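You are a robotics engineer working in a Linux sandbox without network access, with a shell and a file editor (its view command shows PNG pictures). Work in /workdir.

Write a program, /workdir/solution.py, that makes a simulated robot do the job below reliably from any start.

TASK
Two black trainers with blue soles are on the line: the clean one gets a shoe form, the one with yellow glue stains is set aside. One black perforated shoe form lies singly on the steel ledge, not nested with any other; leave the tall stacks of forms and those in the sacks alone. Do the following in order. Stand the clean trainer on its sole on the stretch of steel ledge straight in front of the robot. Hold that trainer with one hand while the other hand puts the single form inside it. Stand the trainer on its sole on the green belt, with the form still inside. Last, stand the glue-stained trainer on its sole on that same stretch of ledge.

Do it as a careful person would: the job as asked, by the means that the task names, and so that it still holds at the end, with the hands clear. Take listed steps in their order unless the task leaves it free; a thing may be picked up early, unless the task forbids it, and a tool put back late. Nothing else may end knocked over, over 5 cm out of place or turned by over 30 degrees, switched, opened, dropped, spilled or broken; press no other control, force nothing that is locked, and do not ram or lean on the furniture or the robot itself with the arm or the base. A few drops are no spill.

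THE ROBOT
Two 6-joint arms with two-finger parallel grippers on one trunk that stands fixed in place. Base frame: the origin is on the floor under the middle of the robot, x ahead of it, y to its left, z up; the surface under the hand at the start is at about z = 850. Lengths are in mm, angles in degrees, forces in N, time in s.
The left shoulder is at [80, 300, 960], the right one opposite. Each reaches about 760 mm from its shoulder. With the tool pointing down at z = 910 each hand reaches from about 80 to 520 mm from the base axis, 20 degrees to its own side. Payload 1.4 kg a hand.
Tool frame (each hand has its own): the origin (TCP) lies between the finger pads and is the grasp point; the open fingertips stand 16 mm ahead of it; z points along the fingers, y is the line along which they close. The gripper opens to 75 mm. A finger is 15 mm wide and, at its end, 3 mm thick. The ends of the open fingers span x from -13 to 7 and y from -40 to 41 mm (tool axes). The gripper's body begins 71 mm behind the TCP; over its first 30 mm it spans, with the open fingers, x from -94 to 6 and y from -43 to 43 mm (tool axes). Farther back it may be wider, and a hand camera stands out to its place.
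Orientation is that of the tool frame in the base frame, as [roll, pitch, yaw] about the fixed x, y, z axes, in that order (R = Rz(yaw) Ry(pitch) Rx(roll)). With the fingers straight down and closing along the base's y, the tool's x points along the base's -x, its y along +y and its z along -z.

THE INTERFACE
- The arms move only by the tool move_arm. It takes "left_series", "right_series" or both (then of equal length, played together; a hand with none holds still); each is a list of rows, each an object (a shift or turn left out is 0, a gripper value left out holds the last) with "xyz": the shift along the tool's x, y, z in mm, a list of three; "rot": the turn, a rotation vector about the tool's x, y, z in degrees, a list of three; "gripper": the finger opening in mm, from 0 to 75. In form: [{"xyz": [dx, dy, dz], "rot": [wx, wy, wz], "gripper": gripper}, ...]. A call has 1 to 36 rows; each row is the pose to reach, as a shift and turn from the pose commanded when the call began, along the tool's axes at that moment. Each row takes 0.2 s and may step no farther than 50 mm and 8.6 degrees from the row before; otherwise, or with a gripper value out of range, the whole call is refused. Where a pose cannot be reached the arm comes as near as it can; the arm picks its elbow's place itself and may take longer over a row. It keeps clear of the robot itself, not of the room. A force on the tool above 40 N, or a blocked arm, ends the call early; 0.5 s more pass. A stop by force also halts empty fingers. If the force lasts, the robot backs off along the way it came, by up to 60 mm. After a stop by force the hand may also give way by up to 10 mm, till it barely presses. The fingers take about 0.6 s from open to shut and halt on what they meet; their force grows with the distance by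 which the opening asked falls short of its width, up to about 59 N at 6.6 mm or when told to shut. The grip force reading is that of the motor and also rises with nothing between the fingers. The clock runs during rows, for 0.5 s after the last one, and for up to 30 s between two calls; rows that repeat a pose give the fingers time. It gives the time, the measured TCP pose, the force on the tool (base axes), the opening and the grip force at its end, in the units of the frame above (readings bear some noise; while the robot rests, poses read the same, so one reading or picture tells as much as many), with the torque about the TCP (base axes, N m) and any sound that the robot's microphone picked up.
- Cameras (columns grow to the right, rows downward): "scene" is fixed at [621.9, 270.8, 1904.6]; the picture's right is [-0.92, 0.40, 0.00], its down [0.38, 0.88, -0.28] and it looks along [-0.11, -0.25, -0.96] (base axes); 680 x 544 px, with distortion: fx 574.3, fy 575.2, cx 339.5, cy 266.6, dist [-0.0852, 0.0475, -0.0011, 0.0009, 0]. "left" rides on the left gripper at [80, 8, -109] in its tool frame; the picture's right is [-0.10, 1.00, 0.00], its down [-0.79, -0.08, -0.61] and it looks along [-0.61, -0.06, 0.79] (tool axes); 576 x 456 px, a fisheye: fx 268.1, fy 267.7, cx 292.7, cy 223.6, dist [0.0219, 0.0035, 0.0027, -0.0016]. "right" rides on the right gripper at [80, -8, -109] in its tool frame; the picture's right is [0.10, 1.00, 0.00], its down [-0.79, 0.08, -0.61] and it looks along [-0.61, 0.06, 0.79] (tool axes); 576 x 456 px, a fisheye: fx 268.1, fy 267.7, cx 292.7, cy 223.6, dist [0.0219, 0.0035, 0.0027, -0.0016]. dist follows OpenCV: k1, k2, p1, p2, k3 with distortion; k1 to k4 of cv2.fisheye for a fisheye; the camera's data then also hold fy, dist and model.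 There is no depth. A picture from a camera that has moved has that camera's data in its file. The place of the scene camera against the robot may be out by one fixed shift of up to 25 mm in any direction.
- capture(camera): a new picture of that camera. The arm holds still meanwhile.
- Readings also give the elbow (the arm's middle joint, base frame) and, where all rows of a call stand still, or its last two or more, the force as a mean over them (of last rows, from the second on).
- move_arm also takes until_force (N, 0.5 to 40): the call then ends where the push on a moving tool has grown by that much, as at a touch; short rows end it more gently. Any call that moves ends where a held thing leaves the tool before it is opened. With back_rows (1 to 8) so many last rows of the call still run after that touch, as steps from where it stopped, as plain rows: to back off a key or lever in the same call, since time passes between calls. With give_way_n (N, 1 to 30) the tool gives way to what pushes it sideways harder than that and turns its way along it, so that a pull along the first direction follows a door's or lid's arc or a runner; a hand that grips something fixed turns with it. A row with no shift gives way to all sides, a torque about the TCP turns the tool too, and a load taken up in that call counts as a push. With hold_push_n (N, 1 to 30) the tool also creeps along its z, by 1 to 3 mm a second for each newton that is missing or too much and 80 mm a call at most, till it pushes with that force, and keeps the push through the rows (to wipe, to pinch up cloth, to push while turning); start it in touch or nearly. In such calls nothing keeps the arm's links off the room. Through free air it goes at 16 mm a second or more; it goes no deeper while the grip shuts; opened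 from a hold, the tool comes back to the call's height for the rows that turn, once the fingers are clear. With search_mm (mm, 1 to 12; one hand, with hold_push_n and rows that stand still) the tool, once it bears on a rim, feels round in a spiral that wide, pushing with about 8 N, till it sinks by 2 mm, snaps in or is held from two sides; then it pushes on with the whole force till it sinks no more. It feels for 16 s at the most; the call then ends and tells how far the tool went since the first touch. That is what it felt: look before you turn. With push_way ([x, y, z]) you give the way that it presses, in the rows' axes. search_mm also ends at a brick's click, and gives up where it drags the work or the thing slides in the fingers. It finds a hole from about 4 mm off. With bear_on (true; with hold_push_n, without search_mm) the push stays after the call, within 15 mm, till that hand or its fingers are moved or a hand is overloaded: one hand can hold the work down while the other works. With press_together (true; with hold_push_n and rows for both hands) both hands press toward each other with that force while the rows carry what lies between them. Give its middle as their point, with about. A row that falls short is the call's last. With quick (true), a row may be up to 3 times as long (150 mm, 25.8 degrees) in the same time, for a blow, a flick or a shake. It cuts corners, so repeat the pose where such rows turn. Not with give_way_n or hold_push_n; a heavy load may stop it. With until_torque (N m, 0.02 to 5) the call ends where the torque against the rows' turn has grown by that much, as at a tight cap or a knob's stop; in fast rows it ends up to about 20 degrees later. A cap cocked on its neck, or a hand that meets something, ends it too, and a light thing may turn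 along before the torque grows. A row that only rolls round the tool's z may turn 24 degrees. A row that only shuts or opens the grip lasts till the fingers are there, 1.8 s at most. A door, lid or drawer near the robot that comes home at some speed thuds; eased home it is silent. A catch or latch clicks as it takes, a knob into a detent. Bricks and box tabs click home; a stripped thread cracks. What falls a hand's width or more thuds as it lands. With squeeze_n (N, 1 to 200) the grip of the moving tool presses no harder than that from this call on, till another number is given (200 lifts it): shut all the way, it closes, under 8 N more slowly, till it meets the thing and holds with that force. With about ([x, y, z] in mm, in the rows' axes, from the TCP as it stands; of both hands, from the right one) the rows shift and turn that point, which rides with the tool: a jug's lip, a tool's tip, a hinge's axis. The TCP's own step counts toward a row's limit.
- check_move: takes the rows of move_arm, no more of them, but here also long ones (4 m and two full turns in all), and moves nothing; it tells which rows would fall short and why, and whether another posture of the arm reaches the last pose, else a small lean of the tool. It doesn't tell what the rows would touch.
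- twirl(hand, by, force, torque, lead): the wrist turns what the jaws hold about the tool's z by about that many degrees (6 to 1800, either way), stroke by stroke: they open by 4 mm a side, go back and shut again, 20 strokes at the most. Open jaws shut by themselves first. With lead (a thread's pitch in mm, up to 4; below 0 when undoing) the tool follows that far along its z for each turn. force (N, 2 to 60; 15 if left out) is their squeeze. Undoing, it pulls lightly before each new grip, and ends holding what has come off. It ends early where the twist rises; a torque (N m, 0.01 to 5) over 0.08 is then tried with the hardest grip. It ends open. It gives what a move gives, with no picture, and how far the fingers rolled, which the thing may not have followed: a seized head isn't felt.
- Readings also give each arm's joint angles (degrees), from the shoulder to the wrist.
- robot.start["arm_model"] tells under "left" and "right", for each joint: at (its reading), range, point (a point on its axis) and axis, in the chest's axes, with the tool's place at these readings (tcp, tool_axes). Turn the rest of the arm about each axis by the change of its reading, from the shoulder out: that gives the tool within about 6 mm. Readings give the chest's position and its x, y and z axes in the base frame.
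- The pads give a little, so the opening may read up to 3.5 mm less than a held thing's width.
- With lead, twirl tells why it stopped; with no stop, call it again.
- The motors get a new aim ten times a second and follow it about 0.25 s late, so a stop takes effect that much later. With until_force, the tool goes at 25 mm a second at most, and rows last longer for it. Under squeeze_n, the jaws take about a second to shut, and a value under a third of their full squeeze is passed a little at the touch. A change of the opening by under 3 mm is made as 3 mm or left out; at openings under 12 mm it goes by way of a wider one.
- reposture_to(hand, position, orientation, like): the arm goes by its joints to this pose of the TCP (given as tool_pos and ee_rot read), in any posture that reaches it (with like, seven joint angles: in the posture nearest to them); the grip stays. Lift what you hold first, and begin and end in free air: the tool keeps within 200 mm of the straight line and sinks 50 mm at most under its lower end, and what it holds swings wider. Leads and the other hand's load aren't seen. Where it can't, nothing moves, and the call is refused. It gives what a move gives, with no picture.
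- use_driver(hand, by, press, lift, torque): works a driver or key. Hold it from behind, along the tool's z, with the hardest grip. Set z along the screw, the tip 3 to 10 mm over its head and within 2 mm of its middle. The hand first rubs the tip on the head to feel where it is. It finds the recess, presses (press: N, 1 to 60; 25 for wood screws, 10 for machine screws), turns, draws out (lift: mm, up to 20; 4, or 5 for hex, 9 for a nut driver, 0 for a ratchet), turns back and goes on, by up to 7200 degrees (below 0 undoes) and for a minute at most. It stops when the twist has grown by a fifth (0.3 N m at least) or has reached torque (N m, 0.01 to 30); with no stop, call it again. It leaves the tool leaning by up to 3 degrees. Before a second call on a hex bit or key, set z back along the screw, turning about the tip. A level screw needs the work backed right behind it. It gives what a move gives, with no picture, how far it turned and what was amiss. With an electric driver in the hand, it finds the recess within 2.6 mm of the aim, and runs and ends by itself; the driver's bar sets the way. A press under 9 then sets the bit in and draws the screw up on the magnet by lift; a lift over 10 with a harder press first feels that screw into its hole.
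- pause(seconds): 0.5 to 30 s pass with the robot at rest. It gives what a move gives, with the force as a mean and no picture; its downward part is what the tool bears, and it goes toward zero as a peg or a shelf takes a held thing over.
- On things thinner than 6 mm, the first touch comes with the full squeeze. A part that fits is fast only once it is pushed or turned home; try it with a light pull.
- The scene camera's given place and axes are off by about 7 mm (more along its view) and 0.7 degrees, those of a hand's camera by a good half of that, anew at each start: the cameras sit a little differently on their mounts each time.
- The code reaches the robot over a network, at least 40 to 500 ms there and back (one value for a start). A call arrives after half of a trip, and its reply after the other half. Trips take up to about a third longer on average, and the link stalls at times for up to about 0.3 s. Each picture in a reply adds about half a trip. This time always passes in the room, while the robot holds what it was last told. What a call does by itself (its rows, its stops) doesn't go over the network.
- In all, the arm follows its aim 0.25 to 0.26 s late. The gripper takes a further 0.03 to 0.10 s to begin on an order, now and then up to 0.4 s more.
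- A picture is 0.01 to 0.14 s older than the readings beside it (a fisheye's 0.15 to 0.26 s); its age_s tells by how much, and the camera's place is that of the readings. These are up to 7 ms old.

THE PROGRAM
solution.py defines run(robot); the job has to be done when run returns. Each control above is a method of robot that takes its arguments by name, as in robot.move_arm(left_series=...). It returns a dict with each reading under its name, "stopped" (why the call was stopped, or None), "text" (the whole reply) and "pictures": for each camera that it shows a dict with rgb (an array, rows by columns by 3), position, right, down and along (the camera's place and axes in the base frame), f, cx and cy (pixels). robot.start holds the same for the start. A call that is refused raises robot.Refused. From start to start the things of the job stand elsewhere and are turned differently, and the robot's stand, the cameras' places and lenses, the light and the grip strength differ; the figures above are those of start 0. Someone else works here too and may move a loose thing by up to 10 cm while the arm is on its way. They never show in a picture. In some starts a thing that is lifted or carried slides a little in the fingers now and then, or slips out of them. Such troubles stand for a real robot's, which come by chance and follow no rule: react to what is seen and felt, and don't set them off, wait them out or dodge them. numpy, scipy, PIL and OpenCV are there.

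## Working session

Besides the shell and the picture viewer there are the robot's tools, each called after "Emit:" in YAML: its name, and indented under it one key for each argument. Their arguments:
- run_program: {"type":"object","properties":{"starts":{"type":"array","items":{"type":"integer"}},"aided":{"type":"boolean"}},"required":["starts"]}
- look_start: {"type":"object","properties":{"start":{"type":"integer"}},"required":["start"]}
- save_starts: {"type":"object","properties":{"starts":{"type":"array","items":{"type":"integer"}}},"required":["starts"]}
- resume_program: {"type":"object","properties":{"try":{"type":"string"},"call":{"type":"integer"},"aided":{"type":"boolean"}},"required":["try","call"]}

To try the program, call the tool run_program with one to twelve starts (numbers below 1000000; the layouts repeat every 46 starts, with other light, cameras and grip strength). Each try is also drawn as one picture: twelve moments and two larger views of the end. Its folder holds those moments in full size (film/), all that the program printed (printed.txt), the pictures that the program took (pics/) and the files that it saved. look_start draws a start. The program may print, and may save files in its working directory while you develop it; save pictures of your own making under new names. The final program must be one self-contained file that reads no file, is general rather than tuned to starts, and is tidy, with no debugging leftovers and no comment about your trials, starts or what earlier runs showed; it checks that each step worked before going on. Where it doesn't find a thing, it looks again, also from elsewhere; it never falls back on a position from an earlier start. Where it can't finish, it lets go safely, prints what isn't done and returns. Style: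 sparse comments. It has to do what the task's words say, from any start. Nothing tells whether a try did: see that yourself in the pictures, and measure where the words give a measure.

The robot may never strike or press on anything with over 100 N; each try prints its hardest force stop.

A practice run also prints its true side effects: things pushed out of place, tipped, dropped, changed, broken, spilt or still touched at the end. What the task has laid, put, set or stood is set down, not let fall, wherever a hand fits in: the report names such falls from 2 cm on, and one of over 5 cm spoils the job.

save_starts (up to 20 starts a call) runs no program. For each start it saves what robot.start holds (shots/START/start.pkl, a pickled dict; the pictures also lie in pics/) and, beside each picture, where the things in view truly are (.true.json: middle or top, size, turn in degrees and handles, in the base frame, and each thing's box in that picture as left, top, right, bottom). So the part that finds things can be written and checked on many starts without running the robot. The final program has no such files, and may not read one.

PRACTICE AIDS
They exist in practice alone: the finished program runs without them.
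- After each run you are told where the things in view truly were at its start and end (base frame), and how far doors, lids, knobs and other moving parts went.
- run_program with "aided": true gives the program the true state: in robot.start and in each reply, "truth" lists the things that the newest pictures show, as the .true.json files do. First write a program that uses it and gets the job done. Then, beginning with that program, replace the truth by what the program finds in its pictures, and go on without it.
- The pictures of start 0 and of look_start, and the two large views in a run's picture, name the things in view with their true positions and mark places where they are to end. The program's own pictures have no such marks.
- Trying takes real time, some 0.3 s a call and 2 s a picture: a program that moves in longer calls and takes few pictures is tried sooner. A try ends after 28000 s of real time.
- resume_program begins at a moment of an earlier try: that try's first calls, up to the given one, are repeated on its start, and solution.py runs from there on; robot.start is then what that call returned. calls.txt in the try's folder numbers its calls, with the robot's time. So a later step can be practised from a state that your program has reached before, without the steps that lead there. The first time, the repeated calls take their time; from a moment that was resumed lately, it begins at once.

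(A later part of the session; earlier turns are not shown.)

Emit:
run_program:
  starts: [19,9]
  aided: true

```text
start 19: the program ran to its end; ended at 101 s after 82 calls; force stops 0; side effects: shoe is still touched; picture: runs/014_start19/film.png
truly, at the start (base frame, mm): trainer middle [694.0, 129.0, 903.0], turned 154.0 degrees; steel ledge top [430.0, 0.0, 850.0], turned -90.0 degrees; shoe form middle [472.0, 100.0, 869.0], turned -116.0 degrees; green belt top [840.0, 150.0, 848.0], turned -90.0 degrees; glue-stained trainer middle [704.0, -124.0, 903.0], turned -84.0 degrees; shoe form middle [427.0, -395.0, 869.0], turned -100.0 degrees; shoe form middle [427.0, -395.0, 877.0], turned -100.0 degrees; shoe form middle [427.0, -395.0, 884.0], turned -100.0 degrees; shoe form middle [427.0, -395.0, 892.0], turned -100.0 degrees; shoe form middle [427.0, -395.0, 899.0], turned -100.0 degrees; shoe form middle [427.0, -395.0, 906.0], turned -100.0 degrees; shoe form middle [427.0, -395.0, 914.0], turned -100.0 degrees; shoe form middle [427.0, -395.0, 921.0], turned -100.0 degrees; shoe form middle [436.0, 346.0, 884.0], turned -78.0 degrees; shoe form middle [436.0, 346.0, 892.0], turned -78.0 degrees; shoe form middle [436.0, 346.0, 877.0], turned -78.0 degrees
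truly, at the end (base frame, mm): trainer middle [694.0, 129.0, 903.0], turned 154.0 degrees; steel ledge top [430.0, 0.0, 850.0], turned -90.0 degrees; shoe form middle [475.0, 171.0, 869.0], turned -87.0 degrees; green belt top [840.0, 150.0, 848.0], turned -90.0 degrees; glue-stained trainer middle [471.0, 68.0, 917.0], turned -42.0 degrees; shoe tongue middle [472.0, 69.0, 931.0], turned to -17.4 degrees (shut -62.0, open 60.0); lacing dial middle [503.0, 100.0, 948.0], turned to 0.0 degrees (shut 0.0, open 180.0); shoe form middle [435.0, 346.0, 973.0], turned -77.0 degrees; shoe form middle [436.0, 346.0, 966.0], turned -77.0 degrees; shoe form middle [435.0, 346.0, 981.0], turned -77.0 degrees; shoe form middle [436.0, 346.0, 958.0], turned -77.0 degrees; shoe form middle [435.0, 346.0, 988.0], turned -77.0 degrees; shoe form middle [436.0, 346.0, 951.0], turned -78.0 degrees; shoe form middle [435.0, 346.0, 995.0], turned -77.0 degrees; shoe form middle [436.0, 346.0, 944.0], turned -78.0 degrees; shoe form middle [435.0, 346.0, 1003.0], turned -77.0 degrees
truly, parts that move: shoe tongue turns from -62 (shut) to 60 (open) degrees: -21.4 at the start, -21.4 to -16.9 on the way, -17.4 at the end; lacing dial turns from 0 (shut) to 180 (open) degrees: 0 at the start, 0 to 0 on the way, 0 at the end
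 [-2.7 -7.2 -8.7] tcp in thing [-59.3 -47.  118.9] z [ 6.8  0.4 -7.3]
side at r t54 [ 656.4 -159.1  920.2] err [ 1.  -0.7 -1.8] [-0.   0.4  0.2] F [6.2 1.2 0.8] gap 35.9 0.0
shut r t55 [ 656.  -159.7  919.7] err [ 0.6 -1.3 -2.3] [-0.4  0.3 -0.1] F [5.  1.1 0.7] gap 5.2 57.4
lifted r t60 [ 444.3 -146.6  945.2] err [ -6.6  -7.1 -16.8] [-2.1  3.2 -0.7] F [ 2.9  0.9 -1.5] gap 5.2 57.4
  T lifted glue [469, -94, 931] h30 t8 z[860, 1002] | tongue -20.6
carried r t62 [442.3  14.2 952.2] err [-2.2 -9.7 -9.8] [-2.1  1.2 -1. ] F [-5.7 -3.6 -3.4] gap 5.2 56.6
  T carried form [422, 87, 869] h-27 t0 z[850, 889] | glue [438, 68, 939] h59 t7 z[871, 1007] | tongue -20.6
down r t64 [451.6  35.2 941.7] err [ 7.1 11.3 32.7] [ 4.7 -2.6  0.7] F [-0.6 -1.6  6.8] gap 5.2 56.9
  T clear form [428, 113, 869] h-26 t0 z[850, 889] | glue [459, 80, 927] h48 t27 z[852, 1003] | tongue -19.5
  look tab pre 0.18 drot [-4.6  1.4  1.4] dp [  3.2   3.8 -11.3] tcp in thing [-196.6   -1.8  100.1] z [ 9.7  0.1 -2.6]
  look tab near 0.22 drot [-6.4  1.3 -0.1] dp [ -1.    9.  -17.1] tcp in thing [-162.5    5.9   98.5] z [ 9.8 -0.3 -2. ]
tab at r t79 [370.9 -28.4 970.6] err [0.7 0.1 4. ] [-0.2 -0.2 -0.2] F [0.  0.6 2.6] gap 44.2 0.1
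  T  form [424, 120, 869] h-24 t0 z[850, 889] | glue [466, 73, 918] h41 t27 z[845, 992] | tongue -18
  look tab at 0.20 drot [-1.1  1.4 -2.5] dp [  1.2   7.8 -13.6] tcp in thing [-132.6   -9.5  112. ] z [ 9.9  0.8 -1.1]
shut r t81 [370.  -28.5 965.8] err [-0.2 -0.  -0.8] [-0.5  0.3 -0.2] F [0.7 0.4 2.1] gap 13.8 56.9
  T  form [424, 179, 869] h-7 t0 z[850, 889] | glue [463, 75, 916] h50 t7 z[845, 987] | tongue -16.9
  look f over 0.68 drot [1.2 1.1 0.4] dp [ 0.2  2.3 -1.1] tcp in thing [-39.9   5.   66.6] z [ 4.4  0.2 -9. ]
  look f near 0.74 drot [1.2 0.4 0.3] dp [-0.8  2.6 -1. ] tcp in thing [-35.8   1.2  23.5] z [ 4.8  0.  -8.8]
down l t91 [390.3 181.2 868. ] err [0.7 0.5 8.9] [-0.  -0.4 -0.1] F [-1.6  1.2  7.7] gap 74.9 0.1
  look f down 0.48 drot [ 0.5  0.2 -0.9] dp [-1.9  1.8  1. ] tcp in thing [-35.6   0.4  19.3] z [ 4.8 -0.2 -8.8]
shut l t98 [393.7 177.3 867.5] err [ 4.1 -3.4  8.4] [-0.9 -1.3 -0.1] F [-1.8  1.1  4.5] gap 0.0 1.5
  T  form [475, 170, 869] h3 t0 z[850, 889] | glue [471, 67, 917] h48 t7 z[845, 989] | tongue -17.4
lift l t99 [387.1 180.1 894.1] err [-2.5 -0.6 -5. ] [-0.1  0.6 -0. ] F [ 0.9  0.1 -2.1] gap 0.0 2.2
  T lift glue [471, 68, 917] h48 t7 z[845, 989] | tongue -17.4
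  T lift form [475, 171, 869] h3 t0 z[850, 889] | tongue -17.4
real s 183

start 9: the program ran to its end; ended at 80 s after 75 calls; force stops 0; side effects: none; picture: runs/014_start9/film.png
truly, at the start (base frame, mm): trainer middle [786.0, -41.0, 903.0], turned 70.0 degrees; steel ledge top [430.0, -50.0, 850.0], turned -90.0 degrees; shoe form middle [483.0, 83.0, 869.0], turned 10.0 degrees; green belt top [840.0, 100.0, 848.0], turned -90.0 degrees; glue-stained trainer middle [805.0, -302.0, 903.0], turned 69.0 degrees; shoe form middle [436.0, 296.0, 884.0], turned -78.0 degrees; shoe form middle [436.0, 296.0, 892.0], turned -78.0 degrees; shoe form middle [436.0, 296.0, 877.0], turned -78.0 degrees; shoe form middle [436.0, 296.0, 899.0], turned -78.0 degrees; shoe form middle [436.0, 296.0, 869.0], turned -78.0 degrees; shoe form middle [436.0, 296.0, 906.0], turned -78.0 degrees; shoe form middle [436.0, 296.0, 914.0], turned -78.0 degrees; shoe form middle [436.0, 296.0, 921.0], turned -78.0 degrees; shoe form middle [436.0, 296.0, 929.0], turned -78.0 degrees; shoe form middle [436.0, 296.0, 936.0], turned -78.0 degrees; shoe form middle [436.0, 296.0, 944.0], turned -78.0 degrees
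truly, at the end (base frame, mm): trainer middle [786.0, -41.0, 903.0], turned 70.0 degrees; steel ledge top [430.0, -50.0, 850.0], turned -90.0 degrees; shoe form middle [483.0, 83.0, 869.0], turned 10.0 degrees; green belt top [840.0, 100.0, 848.0], turned -90.0 degrees; glue-stained trainer middle [898.0, -296.0, 903.0], turned 100.0 degrees; lacing dial middle [849.0, -305.0, 929.0], turned to 0.0 degrees (shut 0.0, open 180.0); shoe form middle [435.0, 295.0, 1033.0], turned -77.0 degrees; shoe form middle [435.0, 295.0, 1025.0], turned -77.0 degrees; shoe form middle [435.0, 295.0, 1040.0], turned -77.0 degrees; shoe form middle [435.0, 295.0, 1018.0], turned -77.0 degrees; shoe form middle [435.0, 295.0, 1047.0], turned -77.0 degrees; shoe form middle [435.0, 295.0, 1010.0], turned -77.0 degrees; shoe form middle [435.0, 295.0, 1055.0], turned -77.0 degrees; shoe form middle [435.0, 295.0, 1003.0], turned -77.0 degrees; shoe form middle [435.0, 294.0, 1062.0], turned -77.0 degrees; shoe form middle [435.0, 295.0, 996.0], turned -77.0 degrees
truly, parts that move: lacing dial turns from 0 (shut) to 180 (open) degrees: 0 at the start, 0 to 0 on the way, 0 at the end; shoe tongue turns from -62 (shut) to 60 (open) degrees: -21.4 at the start, -21.4 to -18.1 on the way, -18.1 at the end

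toe at r t24 [ 709.6 -263.1  892.5] err [ 9.6  4.1 16.1] [ 0.9 -3.1  0.2] F [7.7 1.7 1.1] gap 75.1 0.0
  T  glue [815, -304, 904] h160 t1 z[847, 960] | tongue -20.6
  look toe at 0.43 drot [0.5 2.4 1.7] dp [ 2.6 -1.9 -6.9] tcp in thing [110.   -1.1  38.6] z [-8.8  0.1 -4.8]
shut r t28 [ 709.1 -263.6  892.3] err [ 9.1  3.6 15.9] [ 0.8 -3.   0.1] F [5.5 1.8 2.3] gap 70.2 10.8
  T  glue [818, -303, 904] h162 t1 z[847, 961] | tongue -20.4
stopped in row 4 (right hand): the held thing left the tool; the commanded pose is now the measured one
pulled r t31 [ 684.4 -258.7  890.3] err [0. 0. 0.] [0. 0. 0.] F [ 2.9 -0.5  1.2] gap 39.7 0.1
  T pulled glue [819, -302, 903] h167 t0 z[848, 959] | tongue -20
  T  glue [819, -302, 903] h168 t0 z[848, 959] | tongue -19.9
TRY 102 37 44.130439855287136
  look toe pre 0.70 drot [-0.6  3.   2.2] dp [-5.3  1.7 -5.4] tcp in thing [175.3   0.1  60.5] z [-8.2 -0.2 -5.7]
  look toe near 0.36 drot [1.9 3.1 3. ] dp [ 3.9 -2.2 -6. ] tcp in thing [115.    1.7  37.9] z [-8.4 -0.4 -5.4]
toe at r t46 [ 717.8 -279.3  893.4] err [ 2.5  4.6 14.6] [ 0.7 -1.   0.5] F [2.2 0.7 2.2] gap 75.1 0.2
  T  glue [828, -304, 903] h169 t0 z[848, 959] | tongue -19.5
  look toe at 0.37 drot [3.8 3.2 1.4] dp [-1.3 -2.3 -6. ] tcp in thing [113.6  -0.2  39.4] z [-8.5  0.1 -5.2]
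shut r t52 [ 713.8 -280.4  886.8] err [ 0.3  2.  -0.5] [0.1 0.1 0.3] F [-10.9  -0.7   0.8] gap 0.0 27.6
  T  glue [857, -300, 903] h-180 t0 z[848, 959] | tongue -18.7
None
pulled r t53 [ 675.1 -273.   885. ] err [ 3.9 -2.5 -2.3] [-0.1 -0.5  0.3] F [ 9.1 -0.1 -0.7] gap 0.0 27.8
  T pulled tongue -18.7
  T  
TRY 100 44 10.97338768029914
  look toe pre 0.75 drot [0.1 2.6 1.5] dp [-4.1  1.5 -6. ] tcp in thing [169.4  -3.1  69.1] z [-8.4 -0.2 -5.5]
  look toe near 0.44 drot [2.  3.6 3. ] dp [-0.2 -1.  -6.8] tcp in thing [122.5   3.3  38.3] z [-8.5 -0.5 -5.3]
toe at r t69 [ 760.2 -299.5  901.4] err [ 4.4  2.5 14.6] [ 0.6 -1.9  0.6] F [ 8.3 -0.6  3. ] gap 75.1 0.3
  T  glue [867, -303, 904] h-179 t1 z[847, 960] | tongue -18.4
  look toe at 0.42 drot [1.6 3.4 2. ] dp [ 3.5 -3.3 -7.4] tcp in thing [103.5  -1.6  46.9] z [-8.7  0.2 -5. ]
shut r t74 [ 757.7 -302.5  896.8] err [ 0.   2.  -0.4] [ 0.  -0.   0.1] F [ 9.2 -0.1  1.8] gap 27.3 0.8
  T  glue [896, -296, 903] h-170 t0 z[848, 959] | tongue -18.1
None
pulled r t76 [ 713.5 -302.8  887.1] err [  0.2  -2.  -10.1] [0.  0.9 0.1] F [ 9.4 -0.9 -1.5] gap 0.0 41.9
  T pulled glue [898, -296, 903] h-170 t0 z[848, 959] | tongue -18.1
  T  
real s 143
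```

```bash
cd /workdir; head -14 runs/014_start19/printed.txt; wc -l runs/014_*/printed.txt
```

```text
left 0.7889189838022671 [-1.4  0.2 -7. ]
right 0.950809202861342 [ 0.8 -0.3 -4.9]
  T  
  look f over 0.08 drot [ 5.5 -0.8  0.5] dp [ 8.5 14.7 -7.7] tcp in thing [-39.3  18.9  62.3] z [ 4.4  0.8 -8.9]
  look f near 0.32 drot [0.7 0.8 2.4] dp [  4.   16.5 -23.6] tcp in thing [-42.    0.7   6.3] z [ 5.  -0.5 -8.7]
down l t25 [437.7  99.  887.5] err [ 1.6 -0.1  5.8] [-0.6 -0.6  0.4] F [0.7 0.6 1.9] gap 74.9 0.0
  look f down 0.17 drot [ 1.3 -2.2  0.1] dp [14.   4.3  3.9] tcp in thing [-19.7  -4.9  41.6] z [ 5.2  0.1 -8.6]
shut l t32 [436.6  99.8 883.7] err [0.5 0.7 2. ] [-0.1 -0.1  0.2] F [ 1.2 -0.8  1.2] gap 0.3 0.1
  T  form [456, 30, 869] h-16 t0 z[850, 889]
lifted l t32 [435.5 100.6 891.7] err [-0.8  1.7 -2.4] [0.  0.1 0.3] F [-2.8  1.9 -2.6] gap 0.3 0.1
  T lifted 
carried l t36 [332.4 218.9 894.4] err [ 2.4 -2.3  0.3] [-0.2 -0.1 -0.5] F [ 3.2 -1.1  0.1] gap 0.3 0.1
  T carried 
down l t37 [330.7 220.2 868. ] err [ 0.7 -1.   6.9] [-0.2 -0.2 -0.3] F [-0.1 -0.2  7.9] gap 0.3 0.0
  41 runs/014_start19/printed.txt
  40 runs/014_start9/printed.txt
  81 total
```

```bash
cd /workdir; ls; ls dev src; wc -l src/* dev/*.py
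```

```text
dev
pics
runs
shots
solution.py
src
start0
view
dev:
cam.py
crops.py
env.py
fingfit.py
kin.py
mk.sh
mont.py
old
reach.py
rect.py
sfm.py
shape0.py
shape_F.npy
shape_T.npy
shapefit.py
shapes.py
showlog.py
summ.py
t_fit.py
t_kin.py
t_pick.py
t_st.py
vis.py
x1.py
x2.py
x3.py
x4.py
x5.py
x6.py
xl.py
xlib.py
xvis.py

src:
a_kin.py
b_vis.py
c_arm.py
  227 src/a_kin.py
  274 src/b_vis.py
  139 src/c_arm.py
   25 dev/cam.py
   31 dev/crops.py
   17 dev/env.py
   40 dev/fingfit.py
   65 dev/kin.py
   15 dev/mont.py
   18 dev/reach.py
   27 dev/rect.py
   87 dev/sfm.py
   20 dev/shape0.py
   69 dev/shapefit.py
   16 dev/shapes.py
   12 dev/showlog.py
   15 dev/summ.py
   12 dev/t_fit.py
   10 dev/t_kin.py
   25 dev/t_pick.py
   16 dev/t_st.py
  247 dev/vis.py
   24 dev/x1.py
   38 dev/x2.py
   37 dev/x3.py
   42 dev/x4.py
   27 dev/x5.py
   47 dev/x6.py
  123 dev/xl.py
  136 dev/xlib.py
   51 dev/xvis.py
 1932 total
```

```bash
cd /workdir; cat src/a_kin.py; cat src/c_arm.py
```

```text
"""Puts the single shoe form into the clean trainer and sets the glue-stained trainer aside.

Lengths are in mm, angles in degrees, poses are 4 x 4 matrices. A trainer's or form's own frame
lies in the middle of its underside, with x toward the toe.
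"""
from itertools import product

import cv2
import numpy as np
from scipy.interpolate import CubicSpline
from scipy.spatial.transform import Rotation as Rot

SIDE = {"left": 1, "right": -1}
TABLE = 850.0
X, Y, Z = range(3)


# ---------------------------------------------------------------- poses and kinematics

def shift(x=0.0, y=0.0, z=0.0):
    T = np.zeros(np.broadcast(x, y, z).shape + (4, 4)) + np.eye(4)
    T[..., 0, 3], T[..., 1, 3], T[..., 2, 3] = x, y, z
    return T


def spin(axis, angle):
    a, i, j = np.radians(angle), (axis + 1) % 3, (axis + 2) % 3
    T = np.zeros(np.shape(a) + (4, 4)) + np.eye(4)
    T[..., i, i] = T[..., j, j] = np.cos(a)
    T[..., j, i], T[..., i, j] = np.sin(a), -np.sin(a)
    return T


def pose(R, p):
    T = shift(*p)
    T[:3, :3] = R
    return T


def inv(T):
    return np.linalg.inv(T)


def place(T, points):
    return np.asarray(points) @ np.swapaxes(T[..., :3, :3], -1, -2) + T[..., None, :3, 3]


def stand(x, y, heading, z=TABLE):
    return shift(x, y, z) @ spin(Z, heading)


def tool(x, y, z, azimuth, pitch, roll=0.0):
    """Fingers toward the azimuth, pitched below level; at roll 0 they close level, camera below."""
    return shift(x, y, z) @ spin(Z, azimuth) @ spin(Y, 90 + pitch) @ spin(Z, roll)


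def heading(T):
    return np.degrees(np.arctan2(T[..., 1, 0], T[..., 0, 0]))


def tilt(T):
    return np.degrees(np.arccos(np.clip(T[..., 2, 2], -1, 1)))


def wrap(angle):
    return (angle + 180) % 360 - 180


def turned(A, B):
    return np.degrees(Rot.from_matrix(B[..., :3, :3] @ np.swapaxes(A[..., :3, :3], -1, -2)).as_rotvec())


def apart(A, B):
    return np.linalg.norm(A[..., :3, 3] - B[..., :3, 3], axis=-1), np.linalg.norm(turned(A, B), axis=-1)


def blend(A, B, shares):
    v = np.radians(turned(A, B))
    return np.array([pose(Rot.from_rotvec(v * s).as_matrix() @ A[:3, :3], (1 - s) * A[:3, 3] + s * B[:3, 3])
                     for s in shares])


def straight(A, B, step=25.0):
    distance, angle = apart(A, B)
    n = int(max(distance / step, angle / min(6, step / 3))) + 1
    return blend(A, B, np.arange(1, n + 1) / n)


UPPER_ARM, FOREARM, ELBOW_BEND, WRIST = 264.0, 252.2, 13.76, 73.8
FLANGE = shift(43.3, 0, 166.7)
LOW = np.array([-148.0, -88, 2, -88, -88, -118])
HIGH = np.array([173.0, 118, 175, 88, 88, 118])


def arm_base(hand):
    return np.array([60.0, 300 * SIDE[hand], 960])


def forward(hand, q):
    """The tool's pose and the places of shoulder, elbow and both wrist joints."""
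    q = np.moveaxis(q, -1, 0)
    shoulder = shift(*arm_base(hand)) @ spin(Z, q[0]) @ shift(20) @ spin(Y, q[1])
    elbow = shoulder @ shift(z=UPPER_ARM) @ spin(Y, q[2] - ELBOW_BEND)
    wrist = elbow @ shift(z=FOREARM) @ spin(Y, q[3] + ELBOW_BEND)
    palm = wrist @ shift(z=WRIST) @ spin(X, -q[4]) @ spin(Z, q[5])
    return palm @ FLANGE, np.stack([T[..., :3, 3] for T in (shoulder, elbow, wrist, palm)], -2)


def inverse(hand, T):
    """Joint angles, and how far (mm or degrees) they are from the arm's limits; negative beyond them."""
    palm = T @ inv(FLANGE)
    x, y, z = np.moveaxis(palm[..., :3, 3] - arm_base(hand), -1, 0)
    swing = np.degrees(np.arctan2(y, x))
    R = spin(Z, -swing) @ palm
    yaw = np.degrees(np.arcsin(np.clip(R[..., 1, 2], -1, 1)))
    pitch = np.arctan2(R[..., 0, 2], R[..., 2, 2]) % (2 * np.pi)
    roll = heading(spin(X, yaw) @ spin(Y, -np.degrees(pitch)) @ R)
    r, h = np.hypot(x, y) - 20 - WRIST * np.sin(pitch), z - WRIST * np.cos(pitch)
    bend = np.arccos(np.clip((r * r + h * h - UPPER_ARM**2 - FOREARM**2) / (2 * UPPER_ARM * FOREARM), -1, 1))
    lean = np.degrees(np.arctan2(r, h) - np.arctan2(FOREARM * np.sin(bend), UPPER_ARM + FOREARM * np.cos(bend)))
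    elbow = np.degrees(bend) + ELBOW_BEND
    q = np.stack([swing, lean, elbow, np.degrees(pitch) - lean - elbow, yaw, roll], -1)
    return q, np.minimum(UPPER_ARM + FOREARM - np.hypot(r, h), np.minimum(q - LOW, HIGH - q).min(-1))


# ---------------------------------------------------------------- collisions and routes

FINGER_BALLS = np.array([(-1, 2, 9, 8), (-7, 4, -12, 14), (-14, 8, -38, 20), (-44, 4, -58, 22)], float)
HAND_BALLS = np.array([(-18, 22, -88, 26), (-18, -22, -88, 26), (-68, 22, -88, 28), (-68, -22, -88, 28),
                       (-43, 0, -128, 34), (80, 0, -113, 22), (45, 0, -128, 16), (10, 0, -135, 16)], float)
LINK_BALLS = np.array([(0.5, 0.5, 0, 0, 45), (0.25, 0.75, 0, 0, 45), (0, 1, 0, 0, 50), (0, 0.8, 0.2, 0, 48),
                       (0, 0.6, 0.4, 0, 42), (0, 0.4, 0.6, 0, 38), (0, 0.2, 0.8, 0, 38), (0, 0, 1, 0, 42),
                       (0, 0, 0.5, 0.5, 42), (0, 0, 0, 1, 42)])
N_FINGER = 2 * len(FINGER_BALLS)


def balls(hand, q, gap):
    """Centres and radii of balls that cover the arm, those of the fingers first."""
    T, joints = forward(hand, q)
    finger = FINGER_BALLS + [0, gap / 2, 0, 0]
    rigid = np.r_[finger, finger * [1, -1, 1, 1], HAND_BALLS]
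    centres = np.concatenate([place(T, rigid[:, :3]), LINK_BALLS[:, :4] @ joints], -2)
    return centres, np.r_[rigid[:, 3], LINK_BALLS[:, 4]]


def block(T, back, front, radius, top):
    """An upright obstacle: all that is within the radius of a line along T's x, up to the top."""
    return np.r_[place(T, [(back, 0, 0), (front, 0, 0)])[:, :2].ravel(), radius, top]


def block_distance(points, blocks):
    if not len(blocks):
        return np.full(points.shape[:-1], 999.0)
    b = np.asarray(blocks)
    run, offset = b[:, 2:4] - b[:, :2], points[..., None, :2] - b[:, :2]
    share = np.clip((offset * run).sum(-1) / (run * run).sum(-1), 0, 1)
    side = np.linalg.norm(offset - share[..., None] * run, axis=-1) - b[:, 4]
    over = points[..., 2:] - b[:, 5]
    return (np.hypot(np.maximum(side, 0), np.maximum(over, 0)) + np.minimum(np.maximum(side, over), 0)).min(-1)


def route(start, goal, room, low, high, scale, margin):
    """Corners of a path from start to goal on which room(states) keeps the margin, or None."""
    ends = np.array([start, goal])
    at_ends = room(ends)

    def free(a, b):
        states = np.linspace(a, b, int(np.abs((b - a) * scale).max() / 14) + 2)
        away = np.linalg.norm((states[:, None] - ends) * scale, axis=-1)
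        return (room(states) >= np.minimum(margin, (at_ends - 2 + 0.08 * away).min(1))).all()

    if free(start, goal):
        return [start, goal]
    rng = np.random.default_rng(0)
    trees = [([start], [None]), ([goal], [None])]

    def grow(tree, target, longest):
        nodes, parents = tree
        distance = np.linalg.norm((np.array(nodes) - target) * scale, axis=1)
        k = int(np.argmin(distance))
        new = nodes[k] + (target - nodes[k]) * min(1, longest / max(distance[k], 1e-6))
        if not free(nodes[k], new):
            return False
        nodes.append(new)
        parents.append(k)
        return True

    def branch(tree):
        k, nodes = len(tree[0]) - 1, []
        while k is not None:
            nodes.append(tree[0][k])
            k = tree[1][k]
        return nodes

    for i in range(1500):
        near = start + (goal - start) * rng.random() + rng.normal(size=len(start)) * (40 + i / 3) / scale
        one, other = trees[i % 2], trees[1 - i % 2]
        if grow(one, np.clip(near, low, high), 90) and grow(other, one[0][-1], np.inf):
            path = branch(trees[0])[::-1] + branch(trees[1])[1:]
            break
    else:
        return None
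    for _ in range(60):
        if len(path) > 2:
            i, j = np.sort(rng.choice(len(path) - 1, 2, replace=False))
            a, b = (path[k] + (path[k + 1] - path[k]) * rng.random() for k in (i, j))
            if j > i + 1 and free(path[i], path[j + 1]):
                path[i + 1:j + 1] = []
            elif free(a, b):
                path[i + 1:j + 1] = [a, b]
    corners = [0]
    while corners[-1] < len(path) - 1:
        k = corners[-1]
        corners.append(next((j for j in range(len(path) - 1, k + 1, -1) if free(path[k], path[j])), k + 1))
    return [path[k] for k in corners]


def rows_along(corners, to_pose, step=30.0):
    """Tool poses along a path in short steps, slower at its corners."""
    path = []
    for a, b in zip(corners, corners[1:]):
        fine = to_pose(np.linspace(a, b, 21))
        distance, angle = apart(fine[:-1], fine[1:])
        n = int(20 * max(distance.max() / step, angle.max() / (step / 4.6))) + 1
        shares = np.r_[0.4, np.arange(n) + 1, n + 0.6, n + 1] / (n + 1)
        path += list(to_pose(a + np.outer(shares, b - a)))
    return path


# ---------------------------------------------------------------- arms

class Setback(Exception):
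    """A step did not work out."""


class Arm:
    def __init__(self, cell, hand):
        self.cell, self.hand = cell, hand
        self.aim = self.at()
        self.opening = self.gap()
        side = SIDE[hand]
        right, along = np.array([-0.097 * side, 0.995, -0.001]), np.array([-0.609, -0.060 * side, 0.791])
        axes = Rot.from_matrix(np.c_[right, np.cross(along, right), along]).as_matrix()
        self.mount = self.given_mount = pose(axes, [80, 7.9 * side, -109.4])
        self.mount_share = 0.0

    def calibrate(self, picture):
        """Finds where the hand's camera really sits from how it sees the open fingers."""
        cam, sigma = Camera(picture), np.array([0.4, 0.4, 0.4, 3, 3, 4])
        model = lambda x: inv(self.given_mount @ nudge(x))
        x, _ = slide(cam, OPEN_FINGERS, model, np.zeros(6), sigma, 18)
        x, share = refine(cam, OPEN_FINGERS, model, x, sigma)
        if share > max(self.mount_share, 0.6):
            self.mount, self.mount_share = self.given_mount @ nudge(x), share

    def camera(self, picture):
        """The picture with the tool's pose, and with the hand itself masked."""
        cam = Camera(picture)
        cam.mount, cam.tool = self.mount, cam.T @ inv(self.given_mount)
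        cam.T = cam.tool @ cam.mount
        for points in finger_points(self.gap()):
            hide(cam, place(inv(self.mount), points), 4)
        cam.blind[305:, 150:440] = 1
        return cam

    def at(self):
        read = self.cell.reading
        R = Rot.from_euler("xyz", read[self.hand + "_ee_rot"], degrees=True).as_matrix()
        return pose(R, read[self.hand + "_tool_pos"])

    def gap(self):
        return self.cell.reading[self.hand + "_finger_gap"]

    def force(self):
        return np.array(self.cell.reading[self.hand + "_contact_force"])

    def other(self):
        return next(arm for arm in self.cell.arms.values() if arm is not self)

    def joints(self):
        return inverse(self.hand, self.aim)[0]

    def reaches(self, T, margin=1.0):
        return bool(np.all(inverse(self.hand, np.asarray(T))[1] >= margin))

    def room(self, q, blocks, touched=(), gap=75.0, beside=None):
        """Free space round the arm at these joint angles. The fingers may come near what is touched."""
        centres, radii = balls(self.hand, q, gap)
        space = block_distance(centres, blocks) - radii
        rest = centres[..., N_FINGER:, :]
        near = np.minimum(block_distance(rest, touched), rest[..., 2] - TABLE) - radii[N_FINGER:]
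        space = np.minimum(space.min(-1), near.min(-1))
        if not len(touched):
            space = np.minimum(space, (centres[..., 2] - TABLE - radii).min(-1))
        if beside is not None:
            others, sizes = beside
            between = np.linalg.norm(centres[..., None, :] - others, axis=-1) - radii[:, None] - sizes
            space = np.minimum(space, between.min((-1, -2)))
        return space

    def balls(self):
        return balls(self.hand, self.joints(), self.gap())

    def play(self, path, opening=None, **options):
        """Moves through the poses. Returns why it stopped, or None."""
        if opening is not None:
            self.opening = float(opening)
            grip = {"gripper": self.opening}
        else:
            grip = {}
        for i in range(0, len(path), 36):
            part = np.array(path[i:i + 36])
            rows = [{"xyz": D[:3, 3].tolist(), "rot": turned(np.eye(4), D).tolist(), **grip} for D in inv(self.aim) @ part]
            reply = self.cell.reading = self.cell.robot.move_arm(**{self.hand + "_series": rows}, **options)
            short = "out of reach" in reply["text"]
            if reply["stopped"] or short:
                self.aim = self.at()
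                return reply["stopped"] or "out of reach"
            self.aim = part[-1]
        return None

    def must(self, path, opening=None, **options):
        stop = self.play(path, opening, **options)
        if stop:
            raise Setback(f"the {self.hand} arm stopped: {stop}")

    def line(self, T, step=20.0, opening=None, **options):
        path = straight(self.aim, T, step)
        if not self.reaches(path[len(path) // 2:], 0):
            raise Setback(f"the {self.hand} arm cannot reach that far")
        self.must(path, opening, **options)

    def grip(self, opening, **options):
        return self.play([self.aim], opening, **options)

    def jump(self, T):
        """A short move by the joints, after which the commanded pose is exactly known."""
        turn = Rot.from_matrix(T[:3, :3]).as_euler("xyz", degrees=True)
        self.cell.reading = self.cell.robot.reposture_to(
            hand=self.hand, position=T[:3, 3].tolist(), orientation=turn.tolist())
        self.aim = self.at() if self.cell.reading["stopped"] else T

    def goto(self, T, blocks, opening=None):
        """Moves through free air to T."""
        goal, slack = inverse(self.hand, T)
        gap = max(self.gap(), opening or 0)
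        beside = self.other().balls()
        for margin in (30, 15) if slack >= 0 else ():
            corners = route(self.joints(), goal, lambda q: self.room(q, blocks, gap=gap, beside=beside),
                            np.maximum(LOW + 4, [-100, -60, 16, -90, -90, -120]), HIGH - 4,
                            np.array([7, 6, 5, 3.5, 2.5, 1.5]), margin)
            if corners:
                return self.must(rows_along(corners, lambda q: forward(self.hand, q)[0]), opening)
        raise Setback(f"no free way for the {self.hand} arm")

    def settle(self, T, tolerance=2.0, most=14.0, axes=(1, 1, 1)):
        """Leads the soft joints on until the readings show the tool at T."""
        for _ in range(3):
            miss = (T[:3, 3] - self.at()[:3, 3]) * axes
            if np.linalg.norm(miss) < tolerance:
                break
            lead = np.clip(self.aim[:3, 3] + miss - T[:3, 3], -most, most)
            aim = shift(*np.where(axes, lead, self.aim[:3, 3] - T[:3, 3])) @ T
            if apart(aim, self.aim)[0] < 1 or not self.reaches(aim, 0.3):
                break
            self.line(aim)
```

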